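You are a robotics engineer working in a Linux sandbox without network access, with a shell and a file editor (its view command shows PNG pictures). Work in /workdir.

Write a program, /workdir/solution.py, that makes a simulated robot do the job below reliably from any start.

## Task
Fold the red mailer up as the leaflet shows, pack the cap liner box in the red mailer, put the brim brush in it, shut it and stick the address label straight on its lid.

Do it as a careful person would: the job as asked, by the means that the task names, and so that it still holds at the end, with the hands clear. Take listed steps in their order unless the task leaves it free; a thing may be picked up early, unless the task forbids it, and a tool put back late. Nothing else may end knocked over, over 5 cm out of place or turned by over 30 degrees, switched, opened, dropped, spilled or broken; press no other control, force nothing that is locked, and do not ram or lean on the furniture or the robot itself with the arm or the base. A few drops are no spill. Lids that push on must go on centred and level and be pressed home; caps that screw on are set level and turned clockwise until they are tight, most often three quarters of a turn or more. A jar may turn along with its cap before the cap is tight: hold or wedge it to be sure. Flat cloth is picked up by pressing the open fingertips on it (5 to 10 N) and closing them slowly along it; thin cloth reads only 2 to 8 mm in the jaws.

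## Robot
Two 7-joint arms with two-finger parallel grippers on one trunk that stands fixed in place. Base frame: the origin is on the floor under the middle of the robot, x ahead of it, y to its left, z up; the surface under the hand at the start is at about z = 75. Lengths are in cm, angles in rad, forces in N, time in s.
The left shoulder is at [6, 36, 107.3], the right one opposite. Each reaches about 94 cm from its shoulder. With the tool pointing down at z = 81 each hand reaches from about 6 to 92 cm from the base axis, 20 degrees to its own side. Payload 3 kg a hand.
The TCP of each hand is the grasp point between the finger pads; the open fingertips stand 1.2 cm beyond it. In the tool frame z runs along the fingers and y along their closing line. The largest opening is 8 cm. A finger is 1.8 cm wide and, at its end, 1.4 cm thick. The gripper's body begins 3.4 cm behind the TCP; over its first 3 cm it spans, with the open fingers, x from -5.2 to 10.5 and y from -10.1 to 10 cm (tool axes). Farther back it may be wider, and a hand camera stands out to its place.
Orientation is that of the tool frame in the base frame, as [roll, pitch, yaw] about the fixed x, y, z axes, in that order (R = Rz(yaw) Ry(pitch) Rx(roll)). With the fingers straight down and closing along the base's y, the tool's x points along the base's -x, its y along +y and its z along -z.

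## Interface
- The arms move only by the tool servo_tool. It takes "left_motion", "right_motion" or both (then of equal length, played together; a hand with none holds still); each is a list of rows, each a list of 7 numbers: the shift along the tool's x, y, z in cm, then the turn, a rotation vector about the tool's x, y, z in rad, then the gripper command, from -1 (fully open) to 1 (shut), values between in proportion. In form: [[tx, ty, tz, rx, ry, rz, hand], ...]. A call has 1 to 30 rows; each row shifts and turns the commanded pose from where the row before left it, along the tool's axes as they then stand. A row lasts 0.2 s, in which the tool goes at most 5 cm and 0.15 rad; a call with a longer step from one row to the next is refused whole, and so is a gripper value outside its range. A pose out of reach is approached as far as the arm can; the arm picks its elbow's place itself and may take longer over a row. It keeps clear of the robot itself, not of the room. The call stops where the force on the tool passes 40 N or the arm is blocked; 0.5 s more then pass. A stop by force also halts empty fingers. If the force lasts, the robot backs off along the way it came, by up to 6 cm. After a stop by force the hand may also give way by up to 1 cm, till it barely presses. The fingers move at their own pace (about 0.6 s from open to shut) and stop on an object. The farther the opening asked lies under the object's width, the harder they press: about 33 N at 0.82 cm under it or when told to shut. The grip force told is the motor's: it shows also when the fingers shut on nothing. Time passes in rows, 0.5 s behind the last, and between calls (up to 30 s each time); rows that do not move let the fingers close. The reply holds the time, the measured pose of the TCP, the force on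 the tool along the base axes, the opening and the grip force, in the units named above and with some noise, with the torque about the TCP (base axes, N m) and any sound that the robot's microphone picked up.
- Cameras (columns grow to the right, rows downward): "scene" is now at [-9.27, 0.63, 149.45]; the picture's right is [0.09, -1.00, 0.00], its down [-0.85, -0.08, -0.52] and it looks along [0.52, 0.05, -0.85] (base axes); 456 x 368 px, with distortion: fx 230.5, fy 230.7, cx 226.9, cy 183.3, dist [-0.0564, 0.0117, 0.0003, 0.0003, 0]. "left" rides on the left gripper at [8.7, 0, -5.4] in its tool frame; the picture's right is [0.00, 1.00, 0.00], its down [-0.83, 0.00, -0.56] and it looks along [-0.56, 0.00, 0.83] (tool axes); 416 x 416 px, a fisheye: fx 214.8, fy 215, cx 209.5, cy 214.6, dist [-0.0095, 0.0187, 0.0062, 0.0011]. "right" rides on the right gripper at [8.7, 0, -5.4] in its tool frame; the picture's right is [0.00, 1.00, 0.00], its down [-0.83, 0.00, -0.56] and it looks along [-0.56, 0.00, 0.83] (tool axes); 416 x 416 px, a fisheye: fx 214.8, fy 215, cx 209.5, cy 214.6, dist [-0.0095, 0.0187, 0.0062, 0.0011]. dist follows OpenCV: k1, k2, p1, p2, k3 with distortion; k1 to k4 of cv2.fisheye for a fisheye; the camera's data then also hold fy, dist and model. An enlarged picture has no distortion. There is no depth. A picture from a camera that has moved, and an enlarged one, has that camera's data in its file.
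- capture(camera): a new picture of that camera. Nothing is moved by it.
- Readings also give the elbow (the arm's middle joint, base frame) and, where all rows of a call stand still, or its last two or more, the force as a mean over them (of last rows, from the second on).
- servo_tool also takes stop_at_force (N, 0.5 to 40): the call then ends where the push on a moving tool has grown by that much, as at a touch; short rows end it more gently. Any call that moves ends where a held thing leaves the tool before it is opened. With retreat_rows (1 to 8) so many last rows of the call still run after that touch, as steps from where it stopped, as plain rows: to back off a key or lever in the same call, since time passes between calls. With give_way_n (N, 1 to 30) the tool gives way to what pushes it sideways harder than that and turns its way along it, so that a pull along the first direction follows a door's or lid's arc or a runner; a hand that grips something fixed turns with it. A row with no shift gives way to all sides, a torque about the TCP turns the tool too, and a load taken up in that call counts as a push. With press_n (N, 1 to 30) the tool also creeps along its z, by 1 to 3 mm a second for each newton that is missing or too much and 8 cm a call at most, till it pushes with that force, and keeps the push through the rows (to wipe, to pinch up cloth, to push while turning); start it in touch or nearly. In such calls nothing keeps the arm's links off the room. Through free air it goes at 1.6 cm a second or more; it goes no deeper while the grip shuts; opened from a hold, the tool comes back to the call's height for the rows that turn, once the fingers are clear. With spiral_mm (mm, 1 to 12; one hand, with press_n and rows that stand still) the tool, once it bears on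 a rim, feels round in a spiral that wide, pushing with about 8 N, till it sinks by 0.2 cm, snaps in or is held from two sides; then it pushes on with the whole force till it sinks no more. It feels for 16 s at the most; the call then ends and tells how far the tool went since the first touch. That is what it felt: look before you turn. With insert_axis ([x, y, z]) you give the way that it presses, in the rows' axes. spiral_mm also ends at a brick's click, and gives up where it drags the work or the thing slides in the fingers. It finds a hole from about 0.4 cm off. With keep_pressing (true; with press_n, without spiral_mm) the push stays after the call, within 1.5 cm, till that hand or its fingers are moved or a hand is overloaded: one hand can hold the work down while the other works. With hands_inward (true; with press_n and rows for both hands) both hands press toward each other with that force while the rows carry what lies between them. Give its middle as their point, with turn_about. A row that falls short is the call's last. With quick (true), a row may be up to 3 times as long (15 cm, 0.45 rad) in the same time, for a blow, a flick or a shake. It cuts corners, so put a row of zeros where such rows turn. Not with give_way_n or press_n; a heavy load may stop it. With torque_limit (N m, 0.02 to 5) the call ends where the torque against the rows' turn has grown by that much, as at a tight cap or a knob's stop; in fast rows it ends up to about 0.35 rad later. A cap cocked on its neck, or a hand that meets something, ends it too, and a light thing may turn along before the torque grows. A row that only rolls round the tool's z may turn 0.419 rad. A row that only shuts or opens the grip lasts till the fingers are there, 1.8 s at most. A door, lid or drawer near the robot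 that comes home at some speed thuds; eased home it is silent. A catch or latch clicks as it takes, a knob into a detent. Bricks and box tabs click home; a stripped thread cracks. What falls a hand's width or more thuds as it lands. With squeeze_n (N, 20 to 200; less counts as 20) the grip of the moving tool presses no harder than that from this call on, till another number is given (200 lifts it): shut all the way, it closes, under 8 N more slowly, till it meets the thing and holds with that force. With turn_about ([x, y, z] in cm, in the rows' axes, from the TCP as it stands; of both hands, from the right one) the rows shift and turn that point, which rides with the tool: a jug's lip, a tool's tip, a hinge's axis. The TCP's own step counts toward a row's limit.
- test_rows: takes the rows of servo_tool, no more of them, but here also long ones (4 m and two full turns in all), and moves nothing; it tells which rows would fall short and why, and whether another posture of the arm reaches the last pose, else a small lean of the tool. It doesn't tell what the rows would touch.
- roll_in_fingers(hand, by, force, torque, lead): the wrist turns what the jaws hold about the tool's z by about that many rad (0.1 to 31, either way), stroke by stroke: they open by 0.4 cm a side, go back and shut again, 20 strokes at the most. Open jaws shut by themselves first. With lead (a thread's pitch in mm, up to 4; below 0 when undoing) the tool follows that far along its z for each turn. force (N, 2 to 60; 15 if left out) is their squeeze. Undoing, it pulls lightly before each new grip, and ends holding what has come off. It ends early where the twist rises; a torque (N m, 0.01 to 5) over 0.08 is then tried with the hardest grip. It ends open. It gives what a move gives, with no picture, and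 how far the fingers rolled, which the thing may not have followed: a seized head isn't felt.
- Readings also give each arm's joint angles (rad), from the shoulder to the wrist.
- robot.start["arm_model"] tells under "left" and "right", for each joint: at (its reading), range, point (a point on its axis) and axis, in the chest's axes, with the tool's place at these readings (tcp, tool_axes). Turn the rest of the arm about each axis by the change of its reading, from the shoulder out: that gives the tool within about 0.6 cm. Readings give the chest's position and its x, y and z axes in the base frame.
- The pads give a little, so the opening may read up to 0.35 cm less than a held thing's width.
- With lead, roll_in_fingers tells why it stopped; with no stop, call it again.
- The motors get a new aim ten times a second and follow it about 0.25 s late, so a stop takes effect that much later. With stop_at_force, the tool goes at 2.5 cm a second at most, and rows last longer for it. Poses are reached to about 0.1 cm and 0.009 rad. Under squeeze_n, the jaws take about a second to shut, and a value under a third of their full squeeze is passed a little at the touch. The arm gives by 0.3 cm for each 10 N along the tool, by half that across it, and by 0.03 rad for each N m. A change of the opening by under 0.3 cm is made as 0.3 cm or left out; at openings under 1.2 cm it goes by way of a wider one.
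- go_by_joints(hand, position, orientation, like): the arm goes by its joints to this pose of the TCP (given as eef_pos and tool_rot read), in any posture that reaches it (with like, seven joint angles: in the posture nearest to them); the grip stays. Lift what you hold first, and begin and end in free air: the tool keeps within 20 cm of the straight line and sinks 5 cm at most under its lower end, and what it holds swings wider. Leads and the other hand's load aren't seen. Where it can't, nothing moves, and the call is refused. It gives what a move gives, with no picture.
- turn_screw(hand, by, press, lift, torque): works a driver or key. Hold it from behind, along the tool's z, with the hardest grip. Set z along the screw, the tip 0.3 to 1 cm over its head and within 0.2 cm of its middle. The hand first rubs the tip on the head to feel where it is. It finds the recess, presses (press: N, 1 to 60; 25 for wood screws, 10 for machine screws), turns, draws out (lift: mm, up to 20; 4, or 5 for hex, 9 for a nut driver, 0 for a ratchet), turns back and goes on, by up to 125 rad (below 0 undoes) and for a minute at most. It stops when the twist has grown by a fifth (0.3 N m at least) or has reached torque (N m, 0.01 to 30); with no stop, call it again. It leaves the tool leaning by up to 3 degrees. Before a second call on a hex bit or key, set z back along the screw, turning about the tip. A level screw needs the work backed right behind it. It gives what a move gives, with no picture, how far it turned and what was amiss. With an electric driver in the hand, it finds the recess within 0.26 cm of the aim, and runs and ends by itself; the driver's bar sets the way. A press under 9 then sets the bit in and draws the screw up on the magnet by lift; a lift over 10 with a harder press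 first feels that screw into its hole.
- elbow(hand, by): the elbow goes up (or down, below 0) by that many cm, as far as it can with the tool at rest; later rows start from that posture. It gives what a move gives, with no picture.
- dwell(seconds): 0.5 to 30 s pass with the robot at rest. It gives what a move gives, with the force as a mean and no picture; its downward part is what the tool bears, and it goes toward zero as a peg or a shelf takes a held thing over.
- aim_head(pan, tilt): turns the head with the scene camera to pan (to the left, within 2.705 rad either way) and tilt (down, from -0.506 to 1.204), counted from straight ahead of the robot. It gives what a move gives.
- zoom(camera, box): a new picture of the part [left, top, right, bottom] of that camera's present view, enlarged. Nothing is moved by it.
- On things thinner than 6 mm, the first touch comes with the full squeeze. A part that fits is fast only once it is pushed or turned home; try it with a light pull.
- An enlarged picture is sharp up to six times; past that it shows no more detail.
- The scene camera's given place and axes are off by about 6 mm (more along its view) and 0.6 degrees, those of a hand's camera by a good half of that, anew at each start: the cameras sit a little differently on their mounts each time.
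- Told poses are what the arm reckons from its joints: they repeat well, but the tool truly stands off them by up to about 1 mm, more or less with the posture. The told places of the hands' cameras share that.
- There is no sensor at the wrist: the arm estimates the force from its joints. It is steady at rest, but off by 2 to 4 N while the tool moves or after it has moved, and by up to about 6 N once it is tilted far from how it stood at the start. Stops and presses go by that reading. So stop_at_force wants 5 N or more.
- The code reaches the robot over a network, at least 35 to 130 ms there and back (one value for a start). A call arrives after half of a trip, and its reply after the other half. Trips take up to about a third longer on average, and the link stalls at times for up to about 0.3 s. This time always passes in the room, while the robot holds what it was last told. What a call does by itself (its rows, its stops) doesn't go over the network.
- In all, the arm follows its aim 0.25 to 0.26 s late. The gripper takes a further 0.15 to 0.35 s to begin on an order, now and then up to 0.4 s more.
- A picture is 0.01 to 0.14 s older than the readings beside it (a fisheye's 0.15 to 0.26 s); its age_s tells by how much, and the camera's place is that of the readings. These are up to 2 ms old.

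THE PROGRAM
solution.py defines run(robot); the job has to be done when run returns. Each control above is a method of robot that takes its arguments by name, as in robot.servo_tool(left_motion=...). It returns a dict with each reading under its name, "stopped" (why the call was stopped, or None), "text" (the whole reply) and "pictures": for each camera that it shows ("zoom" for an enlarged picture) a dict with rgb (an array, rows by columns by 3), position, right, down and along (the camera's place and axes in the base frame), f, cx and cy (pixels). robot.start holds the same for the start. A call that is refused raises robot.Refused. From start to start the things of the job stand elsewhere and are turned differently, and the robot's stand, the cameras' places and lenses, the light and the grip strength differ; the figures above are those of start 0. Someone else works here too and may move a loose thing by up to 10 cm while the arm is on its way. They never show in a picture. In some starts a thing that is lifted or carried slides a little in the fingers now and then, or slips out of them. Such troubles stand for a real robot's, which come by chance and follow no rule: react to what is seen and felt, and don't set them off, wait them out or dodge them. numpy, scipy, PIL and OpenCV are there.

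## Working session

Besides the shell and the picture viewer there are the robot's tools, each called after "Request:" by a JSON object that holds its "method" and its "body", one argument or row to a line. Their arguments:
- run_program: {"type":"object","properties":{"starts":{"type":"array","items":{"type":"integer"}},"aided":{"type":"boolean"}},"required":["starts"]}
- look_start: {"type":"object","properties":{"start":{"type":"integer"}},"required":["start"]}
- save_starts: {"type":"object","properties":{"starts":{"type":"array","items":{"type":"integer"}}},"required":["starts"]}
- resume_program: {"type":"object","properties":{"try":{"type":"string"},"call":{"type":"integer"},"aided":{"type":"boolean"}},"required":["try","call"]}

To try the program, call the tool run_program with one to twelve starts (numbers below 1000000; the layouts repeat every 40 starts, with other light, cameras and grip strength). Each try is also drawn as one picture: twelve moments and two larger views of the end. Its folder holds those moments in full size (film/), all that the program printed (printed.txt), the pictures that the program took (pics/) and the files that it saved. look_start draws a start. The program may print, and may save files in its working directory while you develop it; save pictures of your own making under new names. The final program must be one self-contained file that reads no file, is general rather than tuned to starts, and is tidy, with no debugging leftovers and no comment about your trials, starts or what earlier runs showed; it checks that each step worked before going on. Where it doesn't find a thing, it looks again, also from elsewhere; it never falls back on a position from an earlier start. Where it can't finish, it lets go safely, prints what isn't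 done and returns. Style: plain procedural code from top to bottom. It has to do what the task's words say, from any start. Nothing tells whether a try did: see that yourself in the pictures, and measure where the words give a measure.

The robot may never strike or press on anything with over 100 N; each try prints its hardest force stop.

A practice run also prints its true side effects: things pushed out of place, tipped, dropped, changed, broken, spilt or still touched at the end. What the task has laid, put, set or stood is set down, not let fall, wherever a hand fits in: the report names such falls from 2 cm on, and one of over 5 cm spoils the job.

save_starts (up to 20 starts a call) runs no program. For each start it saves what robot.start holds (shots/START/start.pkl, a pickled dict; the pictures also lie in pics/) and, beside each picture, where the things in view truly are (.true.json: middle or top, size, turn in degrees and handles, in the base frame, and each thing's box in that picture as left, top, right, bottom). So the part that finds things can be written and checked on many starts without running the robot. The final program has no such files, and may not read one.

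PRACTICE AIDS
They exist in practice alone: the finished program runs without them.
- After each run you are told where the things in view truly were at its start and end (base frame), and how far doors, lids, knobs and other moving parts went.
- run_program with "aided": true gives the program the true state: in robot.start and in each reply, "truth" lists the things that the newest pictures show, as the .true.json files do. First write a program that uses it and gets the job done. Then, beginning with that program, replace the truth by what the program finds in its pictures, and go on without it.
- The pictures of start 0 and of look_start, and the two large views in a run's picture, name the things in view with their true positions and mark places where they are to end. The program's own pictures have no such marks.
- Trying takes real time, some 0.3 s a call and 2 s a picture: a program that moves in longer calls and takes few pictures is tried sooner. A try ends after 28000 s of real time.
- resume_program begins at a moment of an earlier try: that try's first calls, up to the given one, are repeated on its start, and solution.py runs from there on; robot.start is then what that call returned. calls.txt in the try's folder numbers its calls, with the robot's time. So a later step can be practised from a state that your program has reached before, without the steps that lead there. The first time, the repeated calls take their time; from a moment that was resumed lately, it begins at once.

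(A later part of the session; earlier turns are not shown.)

View /workdir/runs/003_start0/pics/001_zoom.png

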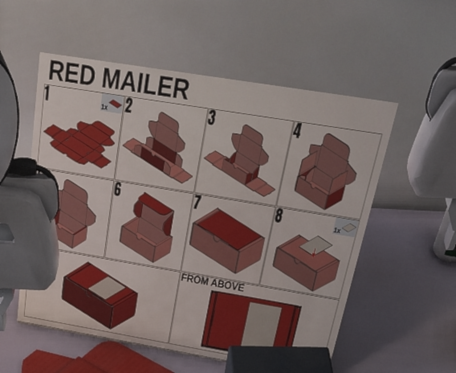

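View /workdir/runs/003_start0/pics/002_zoom.png

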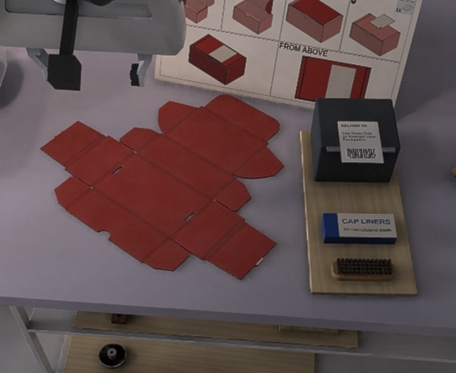

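View /workdir/runs/003_start0/film.png

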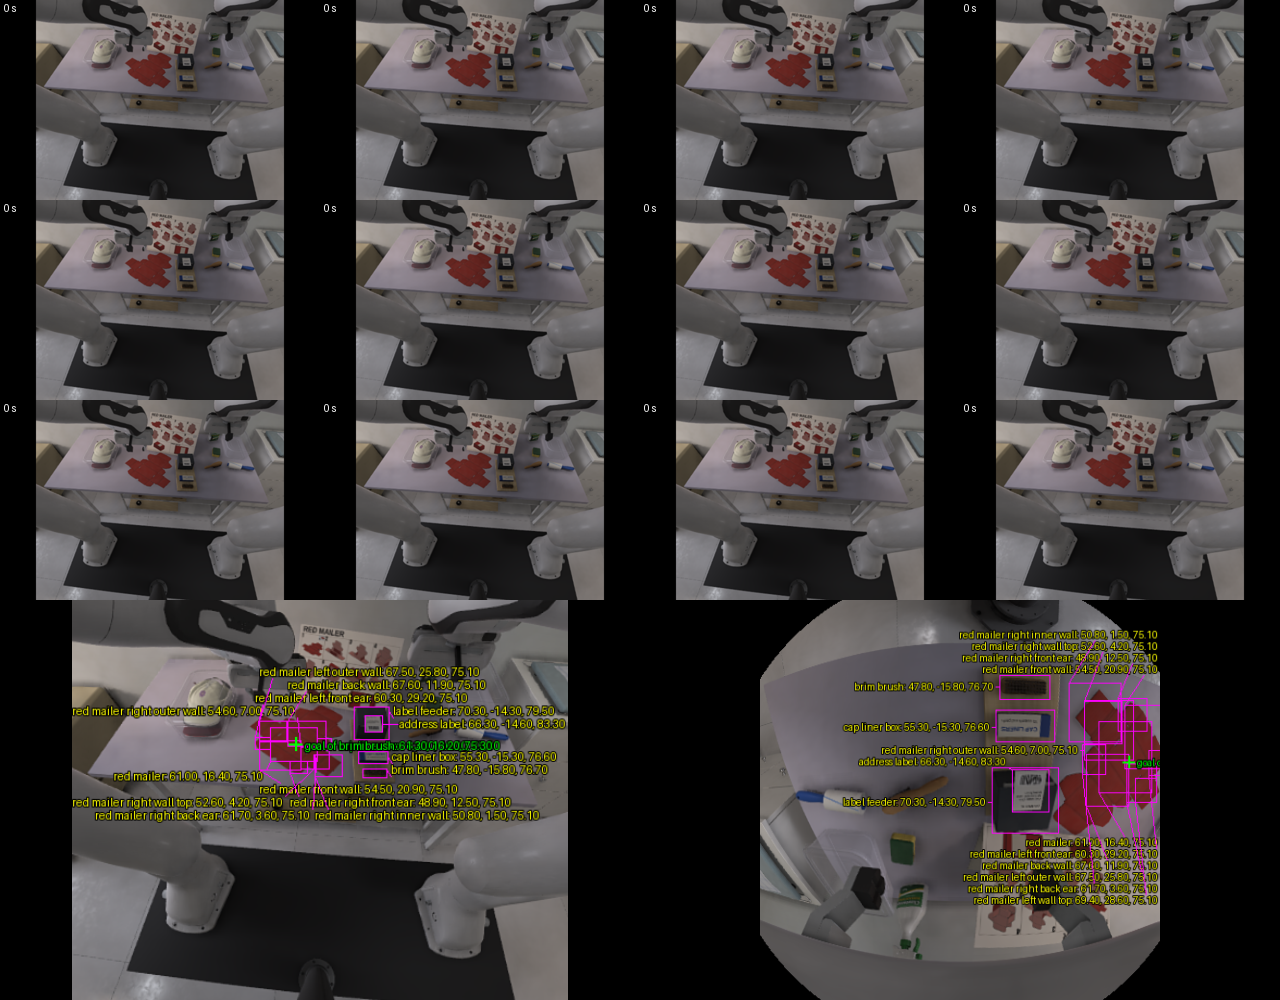

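```bash
cd /workdir; cat > solution.py <<'E'
import numpy as np
from scipy.spatial.transform import Rotation as Rot
from PIL import Image
def run(robot):
    r = robot.go_by_joints(hand="left", position=[50,35,105], orientation=[np.pi,0,np.pi])
    print(r['text'])
    ims=[]
    for y in (20,45,70):
        row=[]
        for x in (208,232,256,280):
            r = robot.zoom(camera="scene", box=[x-8, y-5, x+32, y+30])
            row.append(r['pictures']['zoom']['rgb'])
        ims.append(np.hstack(row))
    Image.fromarray(np.vstack(ims)).save('leaf.png')
    r = robot.go_by_joints(hand="left", position=[58,14,100], orientation=[np.pi,0,np.pi])
    r = robot.capture(camera='left')
    for t in r['truth']: print(t)
    ims=[]
    for y in (20,130,240):
        row=[]
        for x in (60,170,280):
            r = robot.zoom(camera="left", box=[x-10, y-10, x+110, y+110])
            row.append(r['pictures']['zoom']['rgb'])
        ims.append(np.hstack(row))
    Image.fromarray(np.vstack(ims)).save('blank.png')
E
```

```text
(no output)
```

Request:
{"method": "run_program", "body": {
  "starts": [0],
  "aided": true
}}

```text
start 0: the program ran to its end; ended at 6 s after 24 calls; force stops 0; side effects: none; picture: runs/004_start0/film.png
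truly, at the start (base frame, cm): red mailer middle [61.0, 16.4, 75.1], turned -125.0 degrees; cap liner box middle [55.3, -15.3, 76.6], turned -86.0 degrees; red mailer inside top [61.3, 16.2, 75.3], turned -125.0 degrees; brim brush middle [47.8, -15.8, 76.7], turned -86.0 degrees; address label middle [66.3, -14.6, 83.3], turned -86.0 degrees; red mailer front wall middle [54.5, 20.9, 75.1], turned to 0.0 degrees (shut 90.0, open 0.0); red mailer right front ear middle [48.9, 12.5, 75.1], turned to -0.0 degrees (shut 90.0, open 0.0); red mailer right outer wall middle [54.6, 7.0, 75.1], turned to -0.0 degrees (shut 90.0, open 0.0); red mailer right wall top middle [52.6, 4.2, 75.1], turned to -0.0 degrees (shut 90.0, open 0.0); red mailer left front ear middle [60.3, 29.2, 75.1], turned to -0.0 degrees (shut 90.0, open 0.0); red mailer right inner wall middle [50.8, 1.5, 75.1], turned to -0.0 degrees (shut 90.0, open 0.0); red mailer back wall middle [67.6, 11.9, 75.1], turned to -0.0 degrees (shut 90.0, open 0.0); red mailer left outer wall middle [67.5, 25.8, 75.1], turned to -0.0 degrees (shut 90.0, open 0.0); red mailer right back ear middle [61.7, 3.6, 75.1], turned to 0.0 degrees (shut 90.0, open 0.0); label feeder middle [70.3, -14.3, 79.5], turned -86.0 degrees; red mailer left wall top middle [69.4, 28.6, 75.1], turned to -0.0 degrees (shut 90.0, open 0.0)
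truly, at the end (base frame, cm): red mailer middle [61.0, 16.4, 75.1], turned -125.0 degrees; cap liner box middle [55.3, -15.3, 76.6], turned -86.0 degrees; red mailer inside top [61.3, 16.2, 75.3], turned -125.0 degrees; brim brush middle [47.8, -15.8, 76.7], turned -86.0 degrees; address label middle [66.3, -14.6, 83.3], turned -86.0 degrees; red mailer front wall middle [54.5, 20.9, 75.1], turned to 0.0 degrees (shut 90.0, open 0.0); red mailer right outer wall middle [54.6, 7.0, 75.1], turned to -0.0 degrees (shut 90.0, open 0.0); red mailer right front ear middle [48.9, 12.5, 75.1], turned to -0.0 degrees (shut 90.0, open 0.0); red mailer back wall middle [67.6, 11.9, 75.1], turned to -0.0 degrees (shut 90.0, open 0.0); red mailer right back ear middle [61.7, 3.6, 75.1], turned to 0.0 degrees (shut 90.0, open 0.0); red mailer right wall top middle [52.6, 4.2, 75.1], turned to -0.0 degrees (shut 90.0, open 0.0); red mailer right inner wall middle [50.8, 1.5, 75.1], turned to -0.0 degrees (shut 90.0, open 0.0); red mailer left outer wall middle [67.5, 25.8, 75.1], turned to -0.0 degrees (shut 90.0, open 0.0); red mailer left front ear middle [60.3, 29.2, 75.1], turned to -0.0 degrees (shut 90.0, open 0.0); red mailer left back ear middle [73.2, 20.3, 75.1], turned to 0.0 degrees (shut 90.0, open 0.0); red mailer lid middle [74.0, 7.5, 75.1], turned to -0.0 degrees (shut 90.0, open 0.0)
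truly, parts that move: red mailer front wall turns from 90 (shut) to 0 (open) degrees: 0 at the start, 0 to 0 on the way, 0 at the end; red mailer right front ear turns from 90 (shut) to 0 (open) degrees: -0 at the start, -0 to -0 on the way, -0 at the end; red mailer right outer wall turns from 90 (shut) to 0 (open) degrees: -0 at the start, -0 to -0 on the way, -0 at the end; red mailer right wall top turns from 90 (shut) to 0 (open) degrees: -0 at the start, -0 to -0 on the way, -0 at the end; red mailer left front ear turns from 90 (shut) to 0 (open) degrees: -0 at the start, -0 to -0 on the way, -0 at the end; red mailer right inner wall turns from 90 (shut) to 0 (open) degrees: -0 at the start, -0 to -0 on the way, -0 at the end; red mailer back wall turns from 90 (shut) to 0 (open) degrees: -0 at the start, -0 to -0 on the way, -0 at the end; red mailer left outer wall turns from 90 (shut) to 0 (open) degrees: -0 at the start, -0 to -0 on the way, -0 at the end
{'name': 'red mailer inside', 'top': [61.3, 16.2, 75.3], 'size': [12.2, 7.1], 'yaw': -125.0}
{'name': 'brim brush', 'centre': [47.8, -15.8, 76.7], 'size': [9.0, 3.2, 1.8], 'yaw': -86.0, 'tilt': 0, 'foot_top_z': [75.8, 77.6]}
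{'name': 'address label', 'centre': [66.3, -14.6, 83.3], 'size': [6.0, 8.5, 0.0], 'yaw': -86.0, 'tilt': 0, 'foot_top_z': [83.2, 83.4]}
{'name': 'red mailer front wall', 'centre': [54.5, 20.9, 75.1], 'moves': 'turns', 'axis': [0.57, 0.82, 0.0], 'pivot': [57.0, 19.2, 75.1], 'now': 0.0, 'shut_open': [90.0, 0.0]}
{'name': 'red mailer right outer wall', 'centre': [54.6, 7.0, 75.1], 'moves': 'turns', 'axis': [-0.82, 0.57, 0.0], 'pivot': [56.3, 9.5, 75.1], 'now': -0.0, 'shut_open': [90.0, 0.0]}
{'name': 'red mailer right front ear', 'centre': [48.9, 12.5, 75.1], 'handles': [[48.3, 11.0, 75.1]], 'moves': 'turns', 'axis': [-0.82, 0.57, 0.0], 'pivot': [49.9, 14.4, 75.1], 'now': -0.0, 'shut_open': [90.0, 0.0]}
{'name': 'red mailer back wall', 'centre': [67.6, 11.9, 75.1], 'moves': 'turns', 'axis': [-0.57, -0.82, 0.0], 'pivot': [65.1, 13.6, 75.1], 'now': -0.0, 'shut_open': [90.0, 0.0]}
{'name': 'red mailer right back ear', 'centre': [61.7, 3.6, 75.1], 'handles': [[60.5, 2.6, 75.1]], 'moves': 'turns', 'axis': [-0.82, 0.57, 0.0], 'pivot': [63.1, 5.3, 75.1], 'now': 0.0, 'shut_open': [90.0, 0.0]}
{'name': 'red mailer right wall top', 'centre': [52.6, 4.2, 75.1], 'moves': 'turns', 'axis': [-0.82, 0.57, 0.0], 'pivot': [52.8, 4.5, 75.1], 'now': -0.0, 'shut_open': [90.0, 0.0]}
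{'name': 'red mailer right inner wall', 'centre': [50.8, 1.5, 75.1], 'handles': [[49.5, -0.3, 75.1]], 'moves': 'turns', 'axis': [-0.82, 0.57, 0.0], 'pivot': [52.5, 4.0, 75.1], 'now': -0.0, 'shut_open': [90.0, 0.0]}
{'name': 'red mailer left outer wall', 'centre': [67.5, 25.8, 75.1], 'moves': 'turns', 'axis': [0.82, -0.57, 0.0], 'pivot': [65.7, 23.3, 75.1], 'now': -0.0, 'shut_open': [90.0, 0.0]}
{'name': 'red mailer left front ear', 'centre': [60.3, 29.2, 75.1], 'handles': [[61.5, 30.2, 75.1]], 'moves': 'turns', 'axis': [0.82, -0.57, 0.0], 'pivot': [58.9, 27.5, 75.1], 'now': -0.0, 'shut_open': [90.0, 0.0]}
{'name': 'red mailer left back ear', 'centre': [73.2, 20.3, 75.1], 'handles': [[73.8, 21.8, 75.1]], 'moves': 'turns', 'axis': [0.82, -0.57, 0.0], 'pivot': [72.2, 18.4, 75.1], 'now': 0.0, 'shut_open': [90.0, 0.0]}
{'name': 'red mailer lid', 'centre': [74.0, 7.5, 75.1], 'moves': 'turns', 'axis': [-0.57, -0.82, 0.0], 'pivot': [70.1, 10.2, 75.1], 'now': -0.0, 'shut_open': [90.0, 0.0]}
```

View /workdir/runs/004_start0/leaf.png

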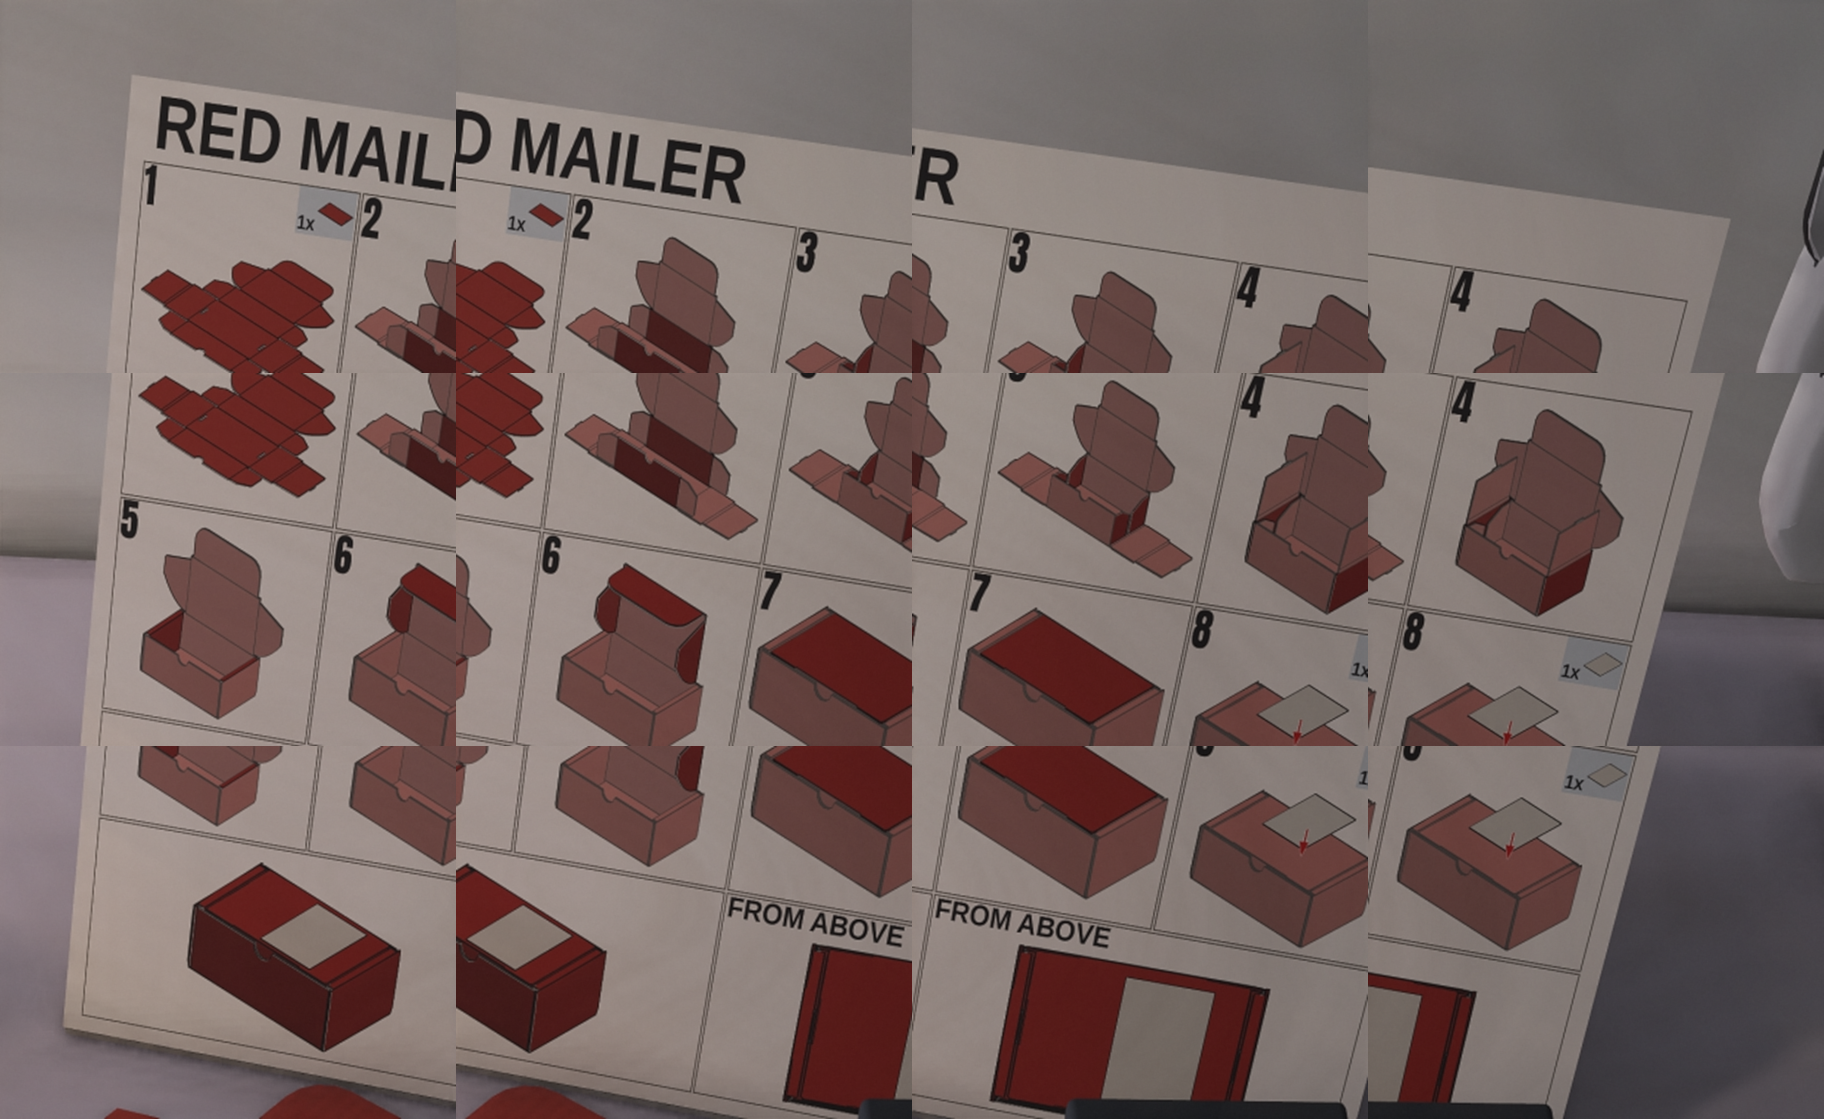

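View /workdir/runs/004_start0/blank.png

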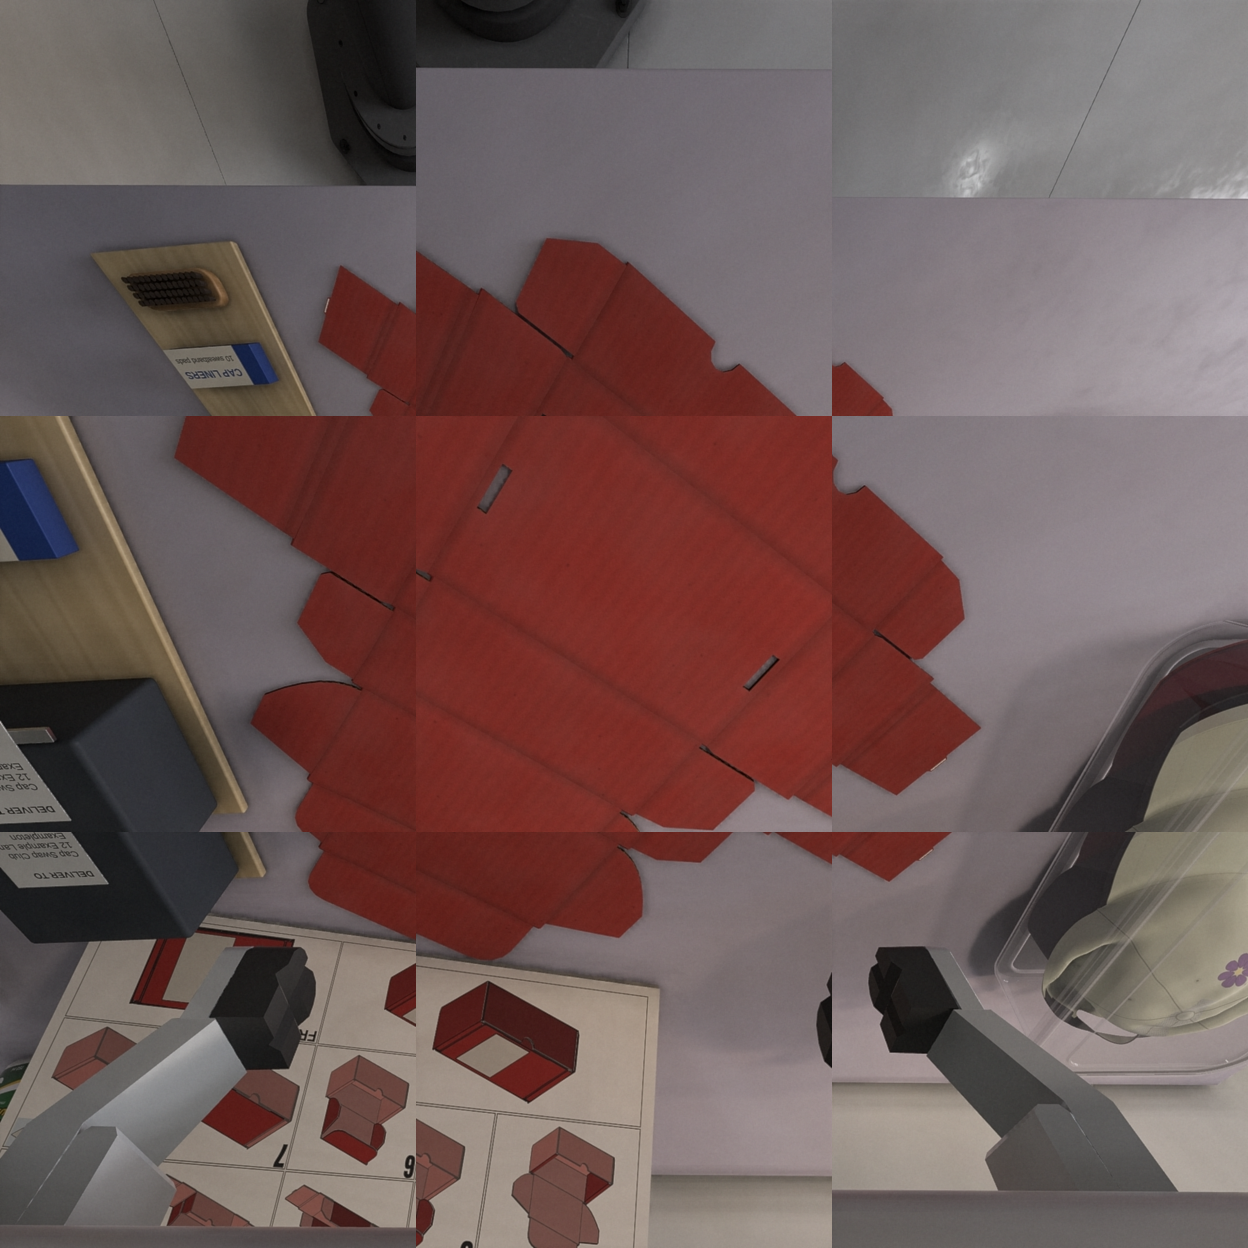

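```bash
cd /workdir; python3 - <<'E'
import json,glob,numpy as np, collections
acc=collections.defaultdict(list)
for i in range(40):
    d={}
    for f in glob.glob(f'shots/{i}/pics/*.true.json'):
        for t in json.load(open(f))['things']: d[t['name']]=t
    m=d['red mailer']; c=np.array(m['centre']); a=np.radians(m['yaw'])
    R=np.array([[np.cos(a),-np.sin(a),0],[np.sin(a),np.cos(a),0],[0,0,1]])
    c[2]=75
    for n,t in d.items():
        if n.startswith('red mailer'):
            for k in ('centre','pivot','top'):
                if k in t: acc[n,k].append(R.T@(np.array(t[k])-c))
            if 'handles' in t: acc[n,'h'].append(R.T@(np.array(t['handles'][0])-c))
            if 'axis' in t: acc[n,'axis'].append(R.T@np.array(t['axis']))
    b=d['cap liner box']
    print(i,m['centre'][:2],m['yaw'],'| liner',b['centre'][:2],b['yaw'],'| label',d['address label']['centre'][:2], [(n,t['centre'][:2],t.get('yaw')) for n,t in d.items() if not n.startswith('red mailer') and n not in ('cap liner box','brim brush','address label','label feeder','parcel board')])
for k in sorted(acc): print(k,len(acc[k]),np.mean(acc[k],0).round(2),np.std(acc[k],0).round(2))
E
```

```text
0 [61.0, 16.4] -125.0 | liner [55.3, -15.3] -86.0 | label [66.3, -14.6] []
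1 [60.9, 20.9] -103.0 | liner [62.8, -11.8] -74.0 | label [73.4, -8.8] []
2 [63.2, 31.0] -79.0 | liner [62.2, -3.2] -84.0 | label [73.2, -1.9] []
3 [49.7, 20.3] -111.0 | liner [52.3, -9.6] -84.0 | label [63.3, -8.4] [('cap brush', [65.9, -32.8], -62.0)]
4 [54.1, 22.5] -65.0 | liner [52.6, -12.3] -90.0 | label [63.6, -12.2] []
5 [55.2, 20.4] -86.0 | liner [57.8, -15.7] -77.0 | label [68.6, -13.2] []
6 [59.9, 22.1] -124.0 | liner [69.7, -11.5] 85.0 | label [58.7, -10.7] [('cap brush', [70.9, -32.8], -62.0), ('lint roller roll', [72.2, -50.7], None), ('sponge', [89.0, -38.5], None)]
7 [67.1, 25.5] 54.0 | liner [67.4, -8.7] -82.0 | label [78.3, -7.2] [('cap brush', [80.9, -32.8], -62.0)]
8 [59.4, 11.0] -77.0 | liner [59.0, -28.5] -84.0 | label [70.0, -27.4] []
9 [62.3, 19.3] -52.0 | liner [64.1, -9.1] -91.0 | label [75.2, -9.3] []
10 [56.0, 16.2] -65.0 | liner [63.4, -18.8] -85.0 | label [74.4, -17.8] []
11 [62.9, 29.5] -119.0 | liner [68.7, -4.0] -85.0 | label [79.7, -3.1] []
12 [54.5, 14.4] -91.0 | liner [55.7, -20.3] -74.0 | label [66.3, -17.4] [('cap brush', [70.9, -42.8], -62.0)]
13 [55.5, 21.4] -93.0 | liner [57.3, -14.8] 179.0 | label [57.2, -25.9] []
14 [56.4, 24.1] -64.0 | liner [61.6, -5.0] -91.0 | label [72.6, -5.3] [('cap brush', [75.9, -27.8], -62.0)]
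15 [62.4, 25.9] -73.0 | liner [66.6, -7.6] -80.0 | label [77.4, -5.6] [('cap brush', [80.9, -32.8], -62.0)]
16 [61.6, 15.0] -87.0 | liner [59.4, -18.9] -93.0 | label [70.5, -19.5] []
17 [58.3, 14.5] -62.0 | liner [56.5, -19.8] -91.0 | label [67.5, -20.1] []
18 [52.1, 23.6] -127.0 | liner [48.6, -10.2] -87.0 | label [59.7, -9.8] []
19 [65.5, 15.6] -86.0 | liner [68.3, -16.3] -92.0 | label [79.4, -16.6] [('cap brush', [80.9, -37.8], -62.0)]
20 [56.0, 14.3] -59.0 | liner [62.1, -17.6] -91.0 | label [73.2, -17.7] []
21 [66.3, 10.9] -62.0 | liner [69.9, -20.3] -101.0 | label [80.8, -22.3] []
22 [48.9, 15.1] -78.0 | liner [51.9, -17.3] -82.0 | label [62.9, -15.8] []
23 [53.1, 20.2] -91.0 | liner [53.6, -14.7] -93.0 | label [64.6, -15.2] []
24 [51.2, 18.6] -74.0 | liner [50.8, -17.0] -90.0 | label [61.8, -17.1] [('cap brush', [65.9, -37.8], -62.0)]
25 [54.7, 5.4] -60.0 | liner [58.9, -22.8] -93.0 | label [69.9, -23.5] []
26 [59.1, 19.3] -73.0 | liner [63.8, -13.3] -84.0 | label [74.7, -12.1] [('cap brush', [75.9, -32.8], -62.0)]
27 [57.8, 26.4] -100.0 | liner [56.2, -4.7] -83.0 | label [67.1, -3.3] []
28 [44.8, 5.6] -79.0 | liner [50.5, -28.0] -94.0 | label [61.5, -28.8] [('cap brush', [65.9, -47.8], -62.0)]
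29 [56.1, 30.8] -79.0 | liner [55.4, -5.1] -79.0 | label [66.3, -2.9] []
30 [56.1, 10.9] -75.0 | liner [53.2, -22.1] -80.0 | label [64.1, -20.2] []
31 [47.6, 28.2] -74.0 | liner [49.5, -9.0] -88.0 | label [60.6, -8.7] []
32 [57.0, 14.2] -156.0 | liner [56.9, -22.0] -72.0 | label [67.4, -18.7] []
33 [63.9, 7.2] -70.0 | liner [68.6, -24.7] -94.0 | label [79.7, -25.5] [('box lid', [86.3, 45.8], -88.0)]
34 [62.5, 24.2] -105.0 | liner [65.5, -11.7] -85.0 | label [76.5, -10.7] []
35 [62.6, 17.8] -126.0 | liner [57.7, -15.9] -89.0 | label [68.7, -15.8] []
36 [56.3, 17.3] -58.0 | liner [69.4, -17.5] 90.0 | label [58.3, -17.6] []
37 [56.9, 17.1] -136.0 | liner [57.5, -15.7] -101.0 | label [68.3, -17.7] []
38 [59.4, 13.7] -111.0 | liner [55.9, -19.1] -92.0 | label [66.9, -19.4] []
39 [53.1, 14.1] -105.0 | liner [44.9, -22.3] 178.0 | label [44.6, -33.4] []
('red mailer', 'centre') 40 [0.  0.  0.1] [0. 0. 0.]
('red mailer back wall', 'axis') 38 [1. 0. 0.] [0.   0.01 0.  ]
('red mailer back wall', 'centre') 38 [0.   7.96 0.1 ] [0.06 0.04 0.  ]
('red mailer back wall', 'pivot') 38 [-0.    4.89  0.1 ] [0.05 0.04 0.  ]
('red mailer front wall', 'axis') 35 [-1. -0.  0.] [0.   0.01 0.  ]
('red mailer front wall', 'centre') 35 [ 0.01 -7.92  0.1 ] [0.05 0.04 0.  ]
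('red mailer front wall', 'pivot') 35 [ 0.01 -4.91  0.1 ] [0.04 0.04 0.  ]
('red mailer inside', 'top') 40 [-0.01  0.39  0.3 ] [0.04 0.04 0.  ]
('red mailer left back ear', 'axis') 36 [-0.  1.  0.] [0.01 0.   0.  ]
('red mailer left back ear', 'centre') 36 [-10.14   7.79   0.1 ] [0.06 0.06 0.  ]
('red mailer left back ear', 'h') 36 [-11.69   7.42   0.1 ] [0.06 0.07 0.  ]
('red mailer left back ear', 'pivot') 36 [-7.99  8.02  0.1 ] [0.06 0.05 0.  ]
('red mailer left front ear', 'axis') 35 [-0.  1.  0.] [0.01 0.   0.  ]
('red mailer left front ear', 'centre') 35 [-10.13  -7.82   0.1 ] [0.05 0.07 0.  ]
('red mailer left front ear', 'h') 35 [-11.68  -7.44   0.1 ] [0.05 0.07 0.  ]
('red mailer left front ear', 'pivot') 35 [-7.98 -8.02  0.1 ] [0.05 0.06 0.  ]
('red mailer left inner wall', 'axis') 29 [-0.  1.  0.] [0.01 0.   0.  ]
('red mailer left inner wall', 'centre') 29 [-1.808e+01 -1.000e-02  1.000e-01] [0.04 0.1  0.  ]
('red mailer left inner wall', 'h') 29 [-2.032e+01 -1.000e-02  1.000e-01] [0.03 0.11 0.  ]
('red mailer left inner wall', 'pivot') 29 [-15.11  -0.02   0.1 ] [0.04 0.09 0.  ]
('red mailer left lid wing', 'axis') 16 [-0.  1.  0.] [0.01 0.   0.  ]
('red mailer left lid wing', 'centre') 16 [-9.42 15.68  0.1 ] [0.09 0.06 0.  ]
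('red mailer left lid wing', 'h') 16 [-11.61  16.62   0.1 ] [0.09 0.07 0.  ]
('red mailer left lid wing', 'pivot') 16 [-7.22 15.56  0.1 ] [0.1  0.06 0.  ]
('red mailer left outer wall', 'axis') 40 [-0.  1.  0.] [0.01 0.   0.  ]
('red mailer left outer wall', 'centre') 40 [-11.41  -0.02   0.1 ] [0.04 0.07 0.  ]
('red mailer left outer wall', 'pivot') 40 [-8.32 -0.02  0.1 ] [0.04 0.06 0.  ]
('red mailer left wall top', 'axis') 36 [-0.  1.  0.] [0.01 0.   0.  ]
('red mailer left wall top', 'centre') 36 [-14.79  -0.03   0.1 ] [0.04 0.08 0.  ]
('red mailer left wall top', 'pivot') 36 [-14.43  -0.02   0.1 ] [0.04 0.08 0.  ]
('red mailer lid', 'axis') 14 [1. 0. 0.] [0. 0. 0.]
('red mailer lid', 'centre') 14 [-1.000e-02  1.574e+01  1.000e-01] [0.08 0.04 0.  ]
('red mailer lid', 'pivot') 14 [ 0.  11.   0.1] [0.05 0.03 0.  ]
('red mailer right back ear', 'axis') 14 [ 0. -1.  0.] [0.01 0.   0.  ]
('red mailer right back ear', 'centre') 14 [10.11  7.83  0.1 ] [0.04 0.06 0.  ]
('red mailer right back ear', 'h') 14 [11.69  7.46  0.1 ] [0.05 0.06 0.  ]
('red mailer right back ear', 'pivot') 14 [7.97 8.04 0.1 ] [0.06 0.04 0.  ]
('red mailer right front ear', 'axis') 25 [ 0. -1.  0.] [0.01 0.   0.  ]
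('red mailer right front ear', 'centre') 25 [10.15 -7.79  0.1 ] [0.04 0.07 0.  ]
('red mailer right front ear', 'h') 25 [11.7  -7.41  0.1 ] [0.05 0.07 0.  ]
('red mailer right front ear', 'pivot') 25 [ 8.   -8.02  0.1 ] [0.06 0.06 0.  ]
('red mailer right inner wall', 'axis') 10 [ 0. -1.  0.] [0.01 0.   0.  ]
('red mailer right inner wall', 'centre') 10 [18.07  0.07  0.1 ] [0.05 0.13 0.  ]
('red mailer right inner wall', 'h') 10 [20.31  0.09  0.1 ] [0.04 0.13 0.  ]
('red mailer right inner wall', 'pivot') 10 [15.09  0.05  0.1 ] [0.04 0.08 0.  ]
('red mailer right lid wing', 'axis') 4 [ 0. -1.  0.] [0. 0. 0.]
('red mailer right lid wing', 'centre') 4 [ 9.41 15.74  0.1 ] [0.03 0.04 0.  ]
('red mailer right lid wing', 'h') 4 [11.56 16.63  0.1 ] [0.04 0.06 0.  ]
('red mailer right lid wing', 'pivot') 4 [ 7.16 15.59  0.1 ] [0.04 0.03 0.  ]
('red mailer right outer wall', 'axis') 22 [ 0. -1.  0.] [0.01 0.   0.  ]
('red mailer right outer wall', 'centre') 22 [11.4   0.02  0.1 ] [0.05 0.06 0.  ]
('red mailer right outer wall', 'pivot') 22 [8.33 0.01 0.1 ] [0.04 0.06 0.  ]
('red mailer right wall top', 'axis') 9 [ 0. -1.  0.] [0. 0. 0.]
('red mailer right wall top', 'centre') 9 [14.79  0.06  0.1 ] [0.03 0.07 0.  ]
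('red mailer right wall top', 'pivot') 9 [14.43  0.05  0.1 ] [0.05 0.06 0.  ]
('red mailer tuck flap', 'axis') 7 [1. 0. 0.] [0. 0. 0.]
('red mailer tuck flap', 'centre') 7 [-2.000e-02  2.316e+01  1.000e-01] [0.06 0.04 0.  ]
('red mailer tuck flap', 'h') 7 [-1.000e-02  2.509e+01  1.000e-01] [0.08 0.03 0.  ]
('red mailer tuck flap', 'pivot') 7 [-2.000e-02  2.046e+01  1.000e-01] [0.09 0.02 0.  ]
```

```bash
mkdir -p /workdir/dev; cd /workdir/dev; cat > lib.py <<'E'
import time
import cv2
import numpy as np
from scipy.spatial.transform import Rotation as Rot
from PIL import Image

S = {}
SIDES = ("left", "right")

def unit(v):
    v = np.asarray(v, float)
    return v / np.linalg.norm(v)

def rot(axis, deg):
    return Rot.from_rotvec(unit(axis) * np.radians(deg)).as_matrix()

def pose(p, R):
    T = np.eye(4); T[:3, :3] = R; T[:3, 3] = p
    return T

def axes(z, y):
    z = unit(z); y = np.asarray(y, float); y = unit(y - z * (y @ z))
    return np.column_stack([np.cross(y, z), y, z])

def note(r):
    S["last"] = r
    for h in SIDES:
        if h + "_eef_pos" in r:
            S[h] = pose(r[h + "_eef_pos"], Rot.from_euler("xyz", r[h + "_tool_rot"]).as_matrix())
    for t in r.get("truth", []) or []:
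        S.setdefault("truth", {})[t["name"]] = t
    return r

def begin(robot):
    S["robot"] = robot
    note(robot.start)
    S["grip"] = {h: float(np.clip(1 - robot.start[h + "_width"] / 4, -1, 1)) for h in SIDES}

def between(A, B, s):
    w = Rot.from_matrix(A[:3, :3].T @ B[:3, :3]).as_rotvec()
    return pose(A[:3, 3] + s * (B[:3, 3] - A[:3, 3]), A[:3, :3] @ Rot.from_rotvec(w * s).as_matrix())

def gap(A, B):
    return np.linalg.norm(A[:3, 3] - B[:3, 3]), Rot.from_matrix(A[:3, :3].T @ B[:3, :3]).magnitude()

def row(A, B, g):
    D = np.linalg.inv(A) @ B
    return [*map(float, D[:3, 3]), *map(float, Rot.from_matrix(D[:3, :3]).as_rotvec()), float(g)]

def move(left=None, right=None, step=3.0, turn=0.13, lgrip=None, rgrip=None, **kw):
    ways = {h: ([w] if isinstance(w, np.ndarray) and w.ndim == 2 else list(w)) for h, w in (("left", left), ("right", right)) if w is not None}
    for h, g in (("left", lgrip), ("right", rgrip)):
        if g is not None:
            S["grip"][h] = 1 - g / 4
            ways.setdefault(h, [S[h]])
    n = max(len(w) for w in ways.values())
    at = {h: S[h] for h in ways}
    track = {h: [] for h in ways}
    for i in range(n):
        to = {h: w[min(i, len(w) - 1)] for h, w in ways.items()}
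        k = max(max(int(np.ceil(max(gap(at[h], to[h])[0] / step, gap(at[h], to[h])[1] / turn) - 1e-6)) for h in ways), 1)
        for h in ways:
            track[h] += [between(at[h], to[h], (j + 1) / k) for j in range(k)]
        at = to
    total = len(next(iter(track.values())))
    for i in range(0, total, 30):
        args = {}
        for h in ways:
            seq = [S[h]] + track[h][i:i + 30]
            args[h + "_motion"] = [row(a, b, S["grip"][h]) for a, b in zip(seq, seq[1:])]
        r = note(S["robot"].servo_tool(**args, **kw))
        if r["stopped"]:
            print("  stopped:", r["stopped"])
            break
    return r

def jump(h, T, like=None):
    kw = {} if like is None else {"like": list(map(float, like))}
    return note(S["robot"].go_by_joints(hand=h, position=T[:3, 3].tolist(), orientation=Rot.from_matrix(T[:3, :3]).as_euler("xyz").tolist(), **kw))

def snap(cam, box=None):
    if box is None:
        return note(S["robot"].capture(camera=cam))["pictures"][cam]
    return note(S["robot"].zoom(camera=cam, box=[int(b) for b in box]))["pictures"]["zoom"]

def project(pic, P):
    P = np.asarray(P, float) - np.asarray(pic["position"])
    x, y, z = P @ np.asarray(pic["right"]), P @ np.asarray(pic["down"]), P @ np.asarray(pic["along"])
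    if pic.get("model") == "fisheye":
        r = np.hypot(x, y) + 1e-9
        t = np.arctan2(r, z); k = pic["dist"]
        d = t * (1 + k[0] * t**2 + k[1] * t**4 + k[2] * t**6 + k[3] * t**8)
        u, v = d * x / r, d * y / r
    else:
        z = np.maximum(z, 1e-3)
        u, v = x / z, y / z
        if "dist" in pic:
            k1, k2, p1, p2, k3 = pic["dist"]
            q = np.minimum(u * u + v * v, 4)
            s = 1 + k1 * q + k2 * q * q + k3 * q**3
            u, v = u * s + 2 * p1 * u * v + p2 * (q + 2 * u * u), v * s + p1 * (q + 2 * v * v) + 2 * p2 * u * v
    return np.stack([pic["f"] * u + pic["cx"], pic.get("fy", pic["f"]) * v + pic["cy"]], -1)

def flat(pic, F, x0, x1, y0, y1, res, z=0.0):
    X, Y = np.meshgrid(np.arange(x0, x1, res), np.arange(y1, y0, -res))
    P = np.stack([X, Y, np.full_like(X, z)], -1) @ F[:3, :3].T + F[:3, 3]
    uv = project(pic, P).astype(np.float32)
    return cv2.remap(np.ascontiguousarray(pic["rgb"]), uv[..., 0], uv[..., 1], cv2.INTER_LINEAR)

def zoom_at(cam, pic, P, half):
    u, v = project(pic, P)
    H, W = pic["rgb"].shape[:2]
    u = np.clip(u, half, W - half); v = np.clip(v, half, H - half)
    return snap(cam, [u - half, v - half, u + half, v + half])

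def true_frame():
    m = S["truth"]["red mailer"]
    return pose([m["centre"][0], m["centre"][1], 75.0], rot([0, 0, 1], m["yaw"]))

DOWN = axes([0, 0, -1], [0, 1, 0])
def save(name, im):
    Image.fromarray(np.ascontiguousarray(im)).save(name)
def fmt(v, n=2):
    return np.round(np.asarray(v, float), n).tolist()
E
cat > mk <<'E'
#!/bin/bash
cd /workdir/dev; cat lib.py "$@" > ../solution.py; python3 -m py_compile ../solution.py
E
chmod +x mk
cat > e1.py <<'E'
import pickle
def run(robot):
    begin(robot)
    F = true_frame()
    # camera straight down over the mailer
    cam_tool = np.array([8.7,0,-5.4]); along=np.array([-0.562,0,0.8272])
    R = DOWN @ rot([0,1,0], 34.2)
    print(R@along)
    c = F[:3,3] + F[:3,:3]@np.array([0,7,35.])
    r=move(left=pose(c-R@cam_tool,R))
    print(r['text']); print(r.keys(), r['pictures'].keys())
    pic = snap('left')
    pics=[]
    for x in (-14,0,14):
        for y in (-6,7,20):
            if y==20 and x!=0: x_=x*0.6
            else: x_=x
            pics.append(zoom_at('left',pic,F[:3,3]+F[:3,:3]@np.array([x_,y,0]),52))
    pickle.dump((F,pic,pics),open('blank.pkl','wb'))
    # look at the right gripper with the left camera
    out=[]
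    Rl = axes([0,-1,-0.68],[1,0,0]) 
    if (Rl@cam_tool)[2]>0: pass
    print(Rl, Rl@along)
    move(left=pose([50,25,110],DOWN))
    move(right=pose([50,-10,100],DOWN), rgrip=3)
    note(robot.aim_head(pan=-0.1,tilt=0.7))
    for yaw,g in ((0,8),(0,0),(90,0),(-45,0)):
        move(right=pose([40,-5,115],rot([0,1,0],30)@DOWN@rot([0,0,1],yaw)), rgrip=g)
        p=snap('scene')
        z=zoom_at('scene',p,S['right'][:3,3]-4*S['right'][:3,2],50)
        z2=zoom_at('scene',p,S['right'][:3,3]-1*S['right'][:3,2],25)
        out.append((S['right'].copy(),g,z,z2))
    pickle.dump(out,open('grip.pkl','wb'))
    save('grip.png',np.vstack([np.hstack([o[k]['rgb'] for o in out]) for k in (2,3)]))
E
./mk e1.py
```

```text
(no output)
```

Request:
{"method": "run_program", "body": {
  "starts": [0],
  "aided": true
}}

```text
start 0: the program ran to its end; ended at 23 s after 30 calls; force stops 0; side effects: none; picture: runs/005_start0/film.png
truly, at the start (base frame, cm): red mailer middle [61.0, 16.4, 75.1], turned -125.0 degrees; cap liner box middle [55.3, -15.3, 76.6], turned -86.0 degrees; red mailer inside top [61.3, 16.2, 75.3], turned -125.0 degrees; brim brush middle [47.8, -15.8, 76.7], turned -86.0 degrees; address label middle [66.3, -14.6, 83.3], turned -86.0 degrees; red mailer front wall middle [54.5, 20.9, 75.1], turned to 0.0 degrees (shut 90.0, open 0.0); red mailer right front ear middle [48.9, 12.5, 75.1], turned to -0.0 degrees (shut 90.0, open 0.0); red mailer right outer wall middle [54.6, 7.0, 75.1], turned to -0.0 degrees (shut 90.0, open 0.0); red mailer right wall top middle [52.6, 4.2, 75.1], turned to -0.0 degrees (shut 90.0, open 0.0); red mailer left front ear middle [60.3, 29.2, 75.1], turned to -0.0 degrees (shut 90.0, open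 0.0); red mailer right inner wall middle [50.8, 1.5, 75.1], turned to -0.0 degrees (shut 90.0, open 0.0); red mailer back wall middle [67.6, 11.9, 75.1], turned to -0.0 degrees (shut 90.0, open 0.0); red mailer left outer wall middle [67.5, 25.8, 75.1], turned to -0.0 degrees (shut 90.0, open 0.0); red mailer right back ear middle [61.7, 3.6, 75.1], turned to 0.0 degrees (shut 90.0, open 0.0); label feeder middle [70.3, -14.3, 79.5], turned -86.0 degrees; red mailer left wall top middle [69.4, 28.6, 75.1], turned to -0.0 degrees (shut 90.0, open 0.0)
truly, at the end (base frame, cm): red mailer middle [61.0, 16.4, 75.1], turned -125.0 degrees; cap liner box middle [55.3, -15.3, 76.6], turned -86.0 degrees; red mailer inside top [61.3, 16.2, 75.3], turned -125.0 degrees; brim brush middle [47.8, -15.8, 76.7], turned -86.0 degrees; address label middle [66.3, -14.6, 83.3], turned -86.0 degrees; red mailer front wall middle [54.5, 20.9, 75.1], turned to 0.0 degrees (shut 90.0, open 0.0); red mailer left front ear middle [60.3, 29.2, 75.1], turned to -0.0 degrees (shut 90.0, open 0.0); red mailer right front ear middle [48.9, 12.5, 75.1], turned to -0.0 degrees (shut 90.0, open 0.0); red mailer left outer wall middle [67.5, 25.8, 75.1], turned to -0.0 degrees (shut 90.0, open 0.0); red mailer right outer wall middle [54.6, 7.0, 75.1], turned to -0.0 degrees (shut 90.0, open 0.0); red mailer left wall top middle [69.4, 28.6, 75.1], turned to -0.0 degrees (shut 90.0, open 0.0); red mailer right wall top middle [52.6, 4.2, 75.1], turned to -0.0 degrees (shut 90.0, open 0.0); red mailer back wall middle [67.6, 11.9, 75.1], turned to -0.0 degrees (shut 90.0, open 0.0); red mailer left inner wall middle [71.3, 31.3, 75.1], turned to -0.0 degrees (shut 90.0, open 0.0); red mailer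 right inner wall middle [50.8, 1.5, 75.1], turned to -0.0 degrees (shut 90.0, open 0.0); red mailer left back ear middle [73.2, 20.3, 75.1], turned to 0.0 degrees (shut 90.0, open 0.0)
truly, parts that move: red mailer front wall turns from 90 (shut) to 0 (open) degrees: 0 at the start, 0 to 0 on the way, 0 at the end; red mailer right front ear turns from 90 (shut) to 0 (open) degrees: -0 at the start, -0 to -0 on the way, -0 at the end; red mailer right outer wall turns from 90 (shut) to 0 (open) degrees: -0 at the start, -0 to -0 on the way, -0 at the end; red mailer right wall top turns from 90 (shut) to 0 (open) degrees: -0 at the start, -0 to -0 on the way, -0 at the end; red mailer left front ear turns from 90 (shut) to 0 (open) degrees: -0 at the start, -0 to -0 on the way, -0 at the end; red mailer right inner wall turns from 90 (shut) to 0 (open) degrees: -0 at the start, -0 to -0 on the way, -0 at the end; red mailer back wall turns from 90 (shut) to 0 (open) degrees: -0 at the start, -0 to -0 on the way, -0 at the end; red mailer left outer wall turns from 90 (shut) to 0 (open) degrees: -0 at the start, -0 to -0 on the way, -0 at the end
[-1.36087417e-04  0.00000000e+00 -1.00005191e+00]
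time: 2.4
left_eef_pos: [69.38, 12.86, 100.91]
left_tool_rot: [-3.14, -0.55, -3.14]
left_wrist_force: [0.8, 2.8, -1.8]
left_ft_torque: [-0.13, 0.33, 0.18]
left_width: 8.0
left_gripper_force: 0.1
left_joint angles: [0.257, 1.023, 0.099, 0.606, 0.099, 2.037, 0.354]
left_elbow: [36.01, 27.29, 116.8]
left hand out of reach, approached as far as the arm can: row 8 (row 8: the arm is stretched; short by 1.6 cm and 0.052 rad)
right_eef_pos: [56.46, -27.55, 110.2]
right_tool_rot: [3.14, 0.0, 3.141]
right_wrist_force: [-0.1, 1.4, -0.3]
right_ft_torque: [-0.14, -0.15, 0.01]
right_width: 8.0
right_gripper_force: 0.1
right_joint angles: [0.091, -0.131, 0.072, 2.14, 0.012, 1.133, 0.157]
right_elbow: [10.0, -34.98, 139.7]
left joints allow a turn about the tool's z of: [4.014, -1.745]
chest position: [0.03, 0.01, 107.3]
chest axes: [[1.0, 0.0, -0.0001], [0.0, 1.0, 0.0], [0.0001, 0.0, 1.0]]
head pan, tilt: [0.089, 1.019]
dict_keys(['stopped', 'text', 'time', 'left_eef_pos', 'left_tool_rot', 'left_wrist_force', 'left_ft_torque', 'left_width', 'left_gripper_force', 'left_joint angles', 'left_elbow', 'left hand out of reach, approached as far as the arm can', 'right_eef_pos', 'right_tool_rot', 'right_wrist_force', 'right_ft_torque', 'right_width', 'right_gripper_force', 'right_joint angles', 'right_elbow', "left joints allow a turn about the tool's z of", 'chest position', 'chest axes', 'head pan, tilt', 'truth', 'pictures']) dict_keys([])
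[[ 0.          1.          0.        ]
 [ 0.56231002  0.         -0.8269265 ]
 [-0.8269265   0.         -0.56231002]] [ 0.00000000e+00 -1.00005183e+00 -4.10155545e-04]
```

```bash
cd /workdir/dev; cat > v1.py <<'E'
from lib import *
import pickle
from PIL import ImageDraw
F,pic,pics=pickle.load(open('../runs/005_start0/blank.pkl','rb'))
res=0.028
x0,x1,y0,y1=-23,23,-13,28
acc=None
for p in pics:
    im=flat(p,F,x0,x1,y0,y1,res,0.25).astype(np.float32)
    q=dict(p); w=np.zeros_like(p['rgb']); w[3:-3,3:-3]=255; q['rgb']=w
    m=(flat(q,F,x0,x1,y0,y1,res,0.25)>250).astype(np.float32)
    if acc is None: acc=im*m; W=m
    else: acc+=im*m; W+=m
im=np.clip(acc/np.maximum(W,1)*1.6,0,255).astype(np.uint8)
I=Image.fromarray(im); d=ImageDraw.Draw(I)
for x in range(-22,23,2):
    for y in range(-12,28,2):
        u,v=(x-x0)/res,(y1-y)/res
        d.line([u-3,v,u+3,v],fill='yellow'); d.line([u,v-3,u,v+3],fill='yellow')
    d.text(((x-x0)/res,3),str(x))
for y in range(-12,28,2): d.text((3,(y1-y)/res),str(y))
I.save('ortho.png')
E
python3 v1.py
```

```text
(no output)
```

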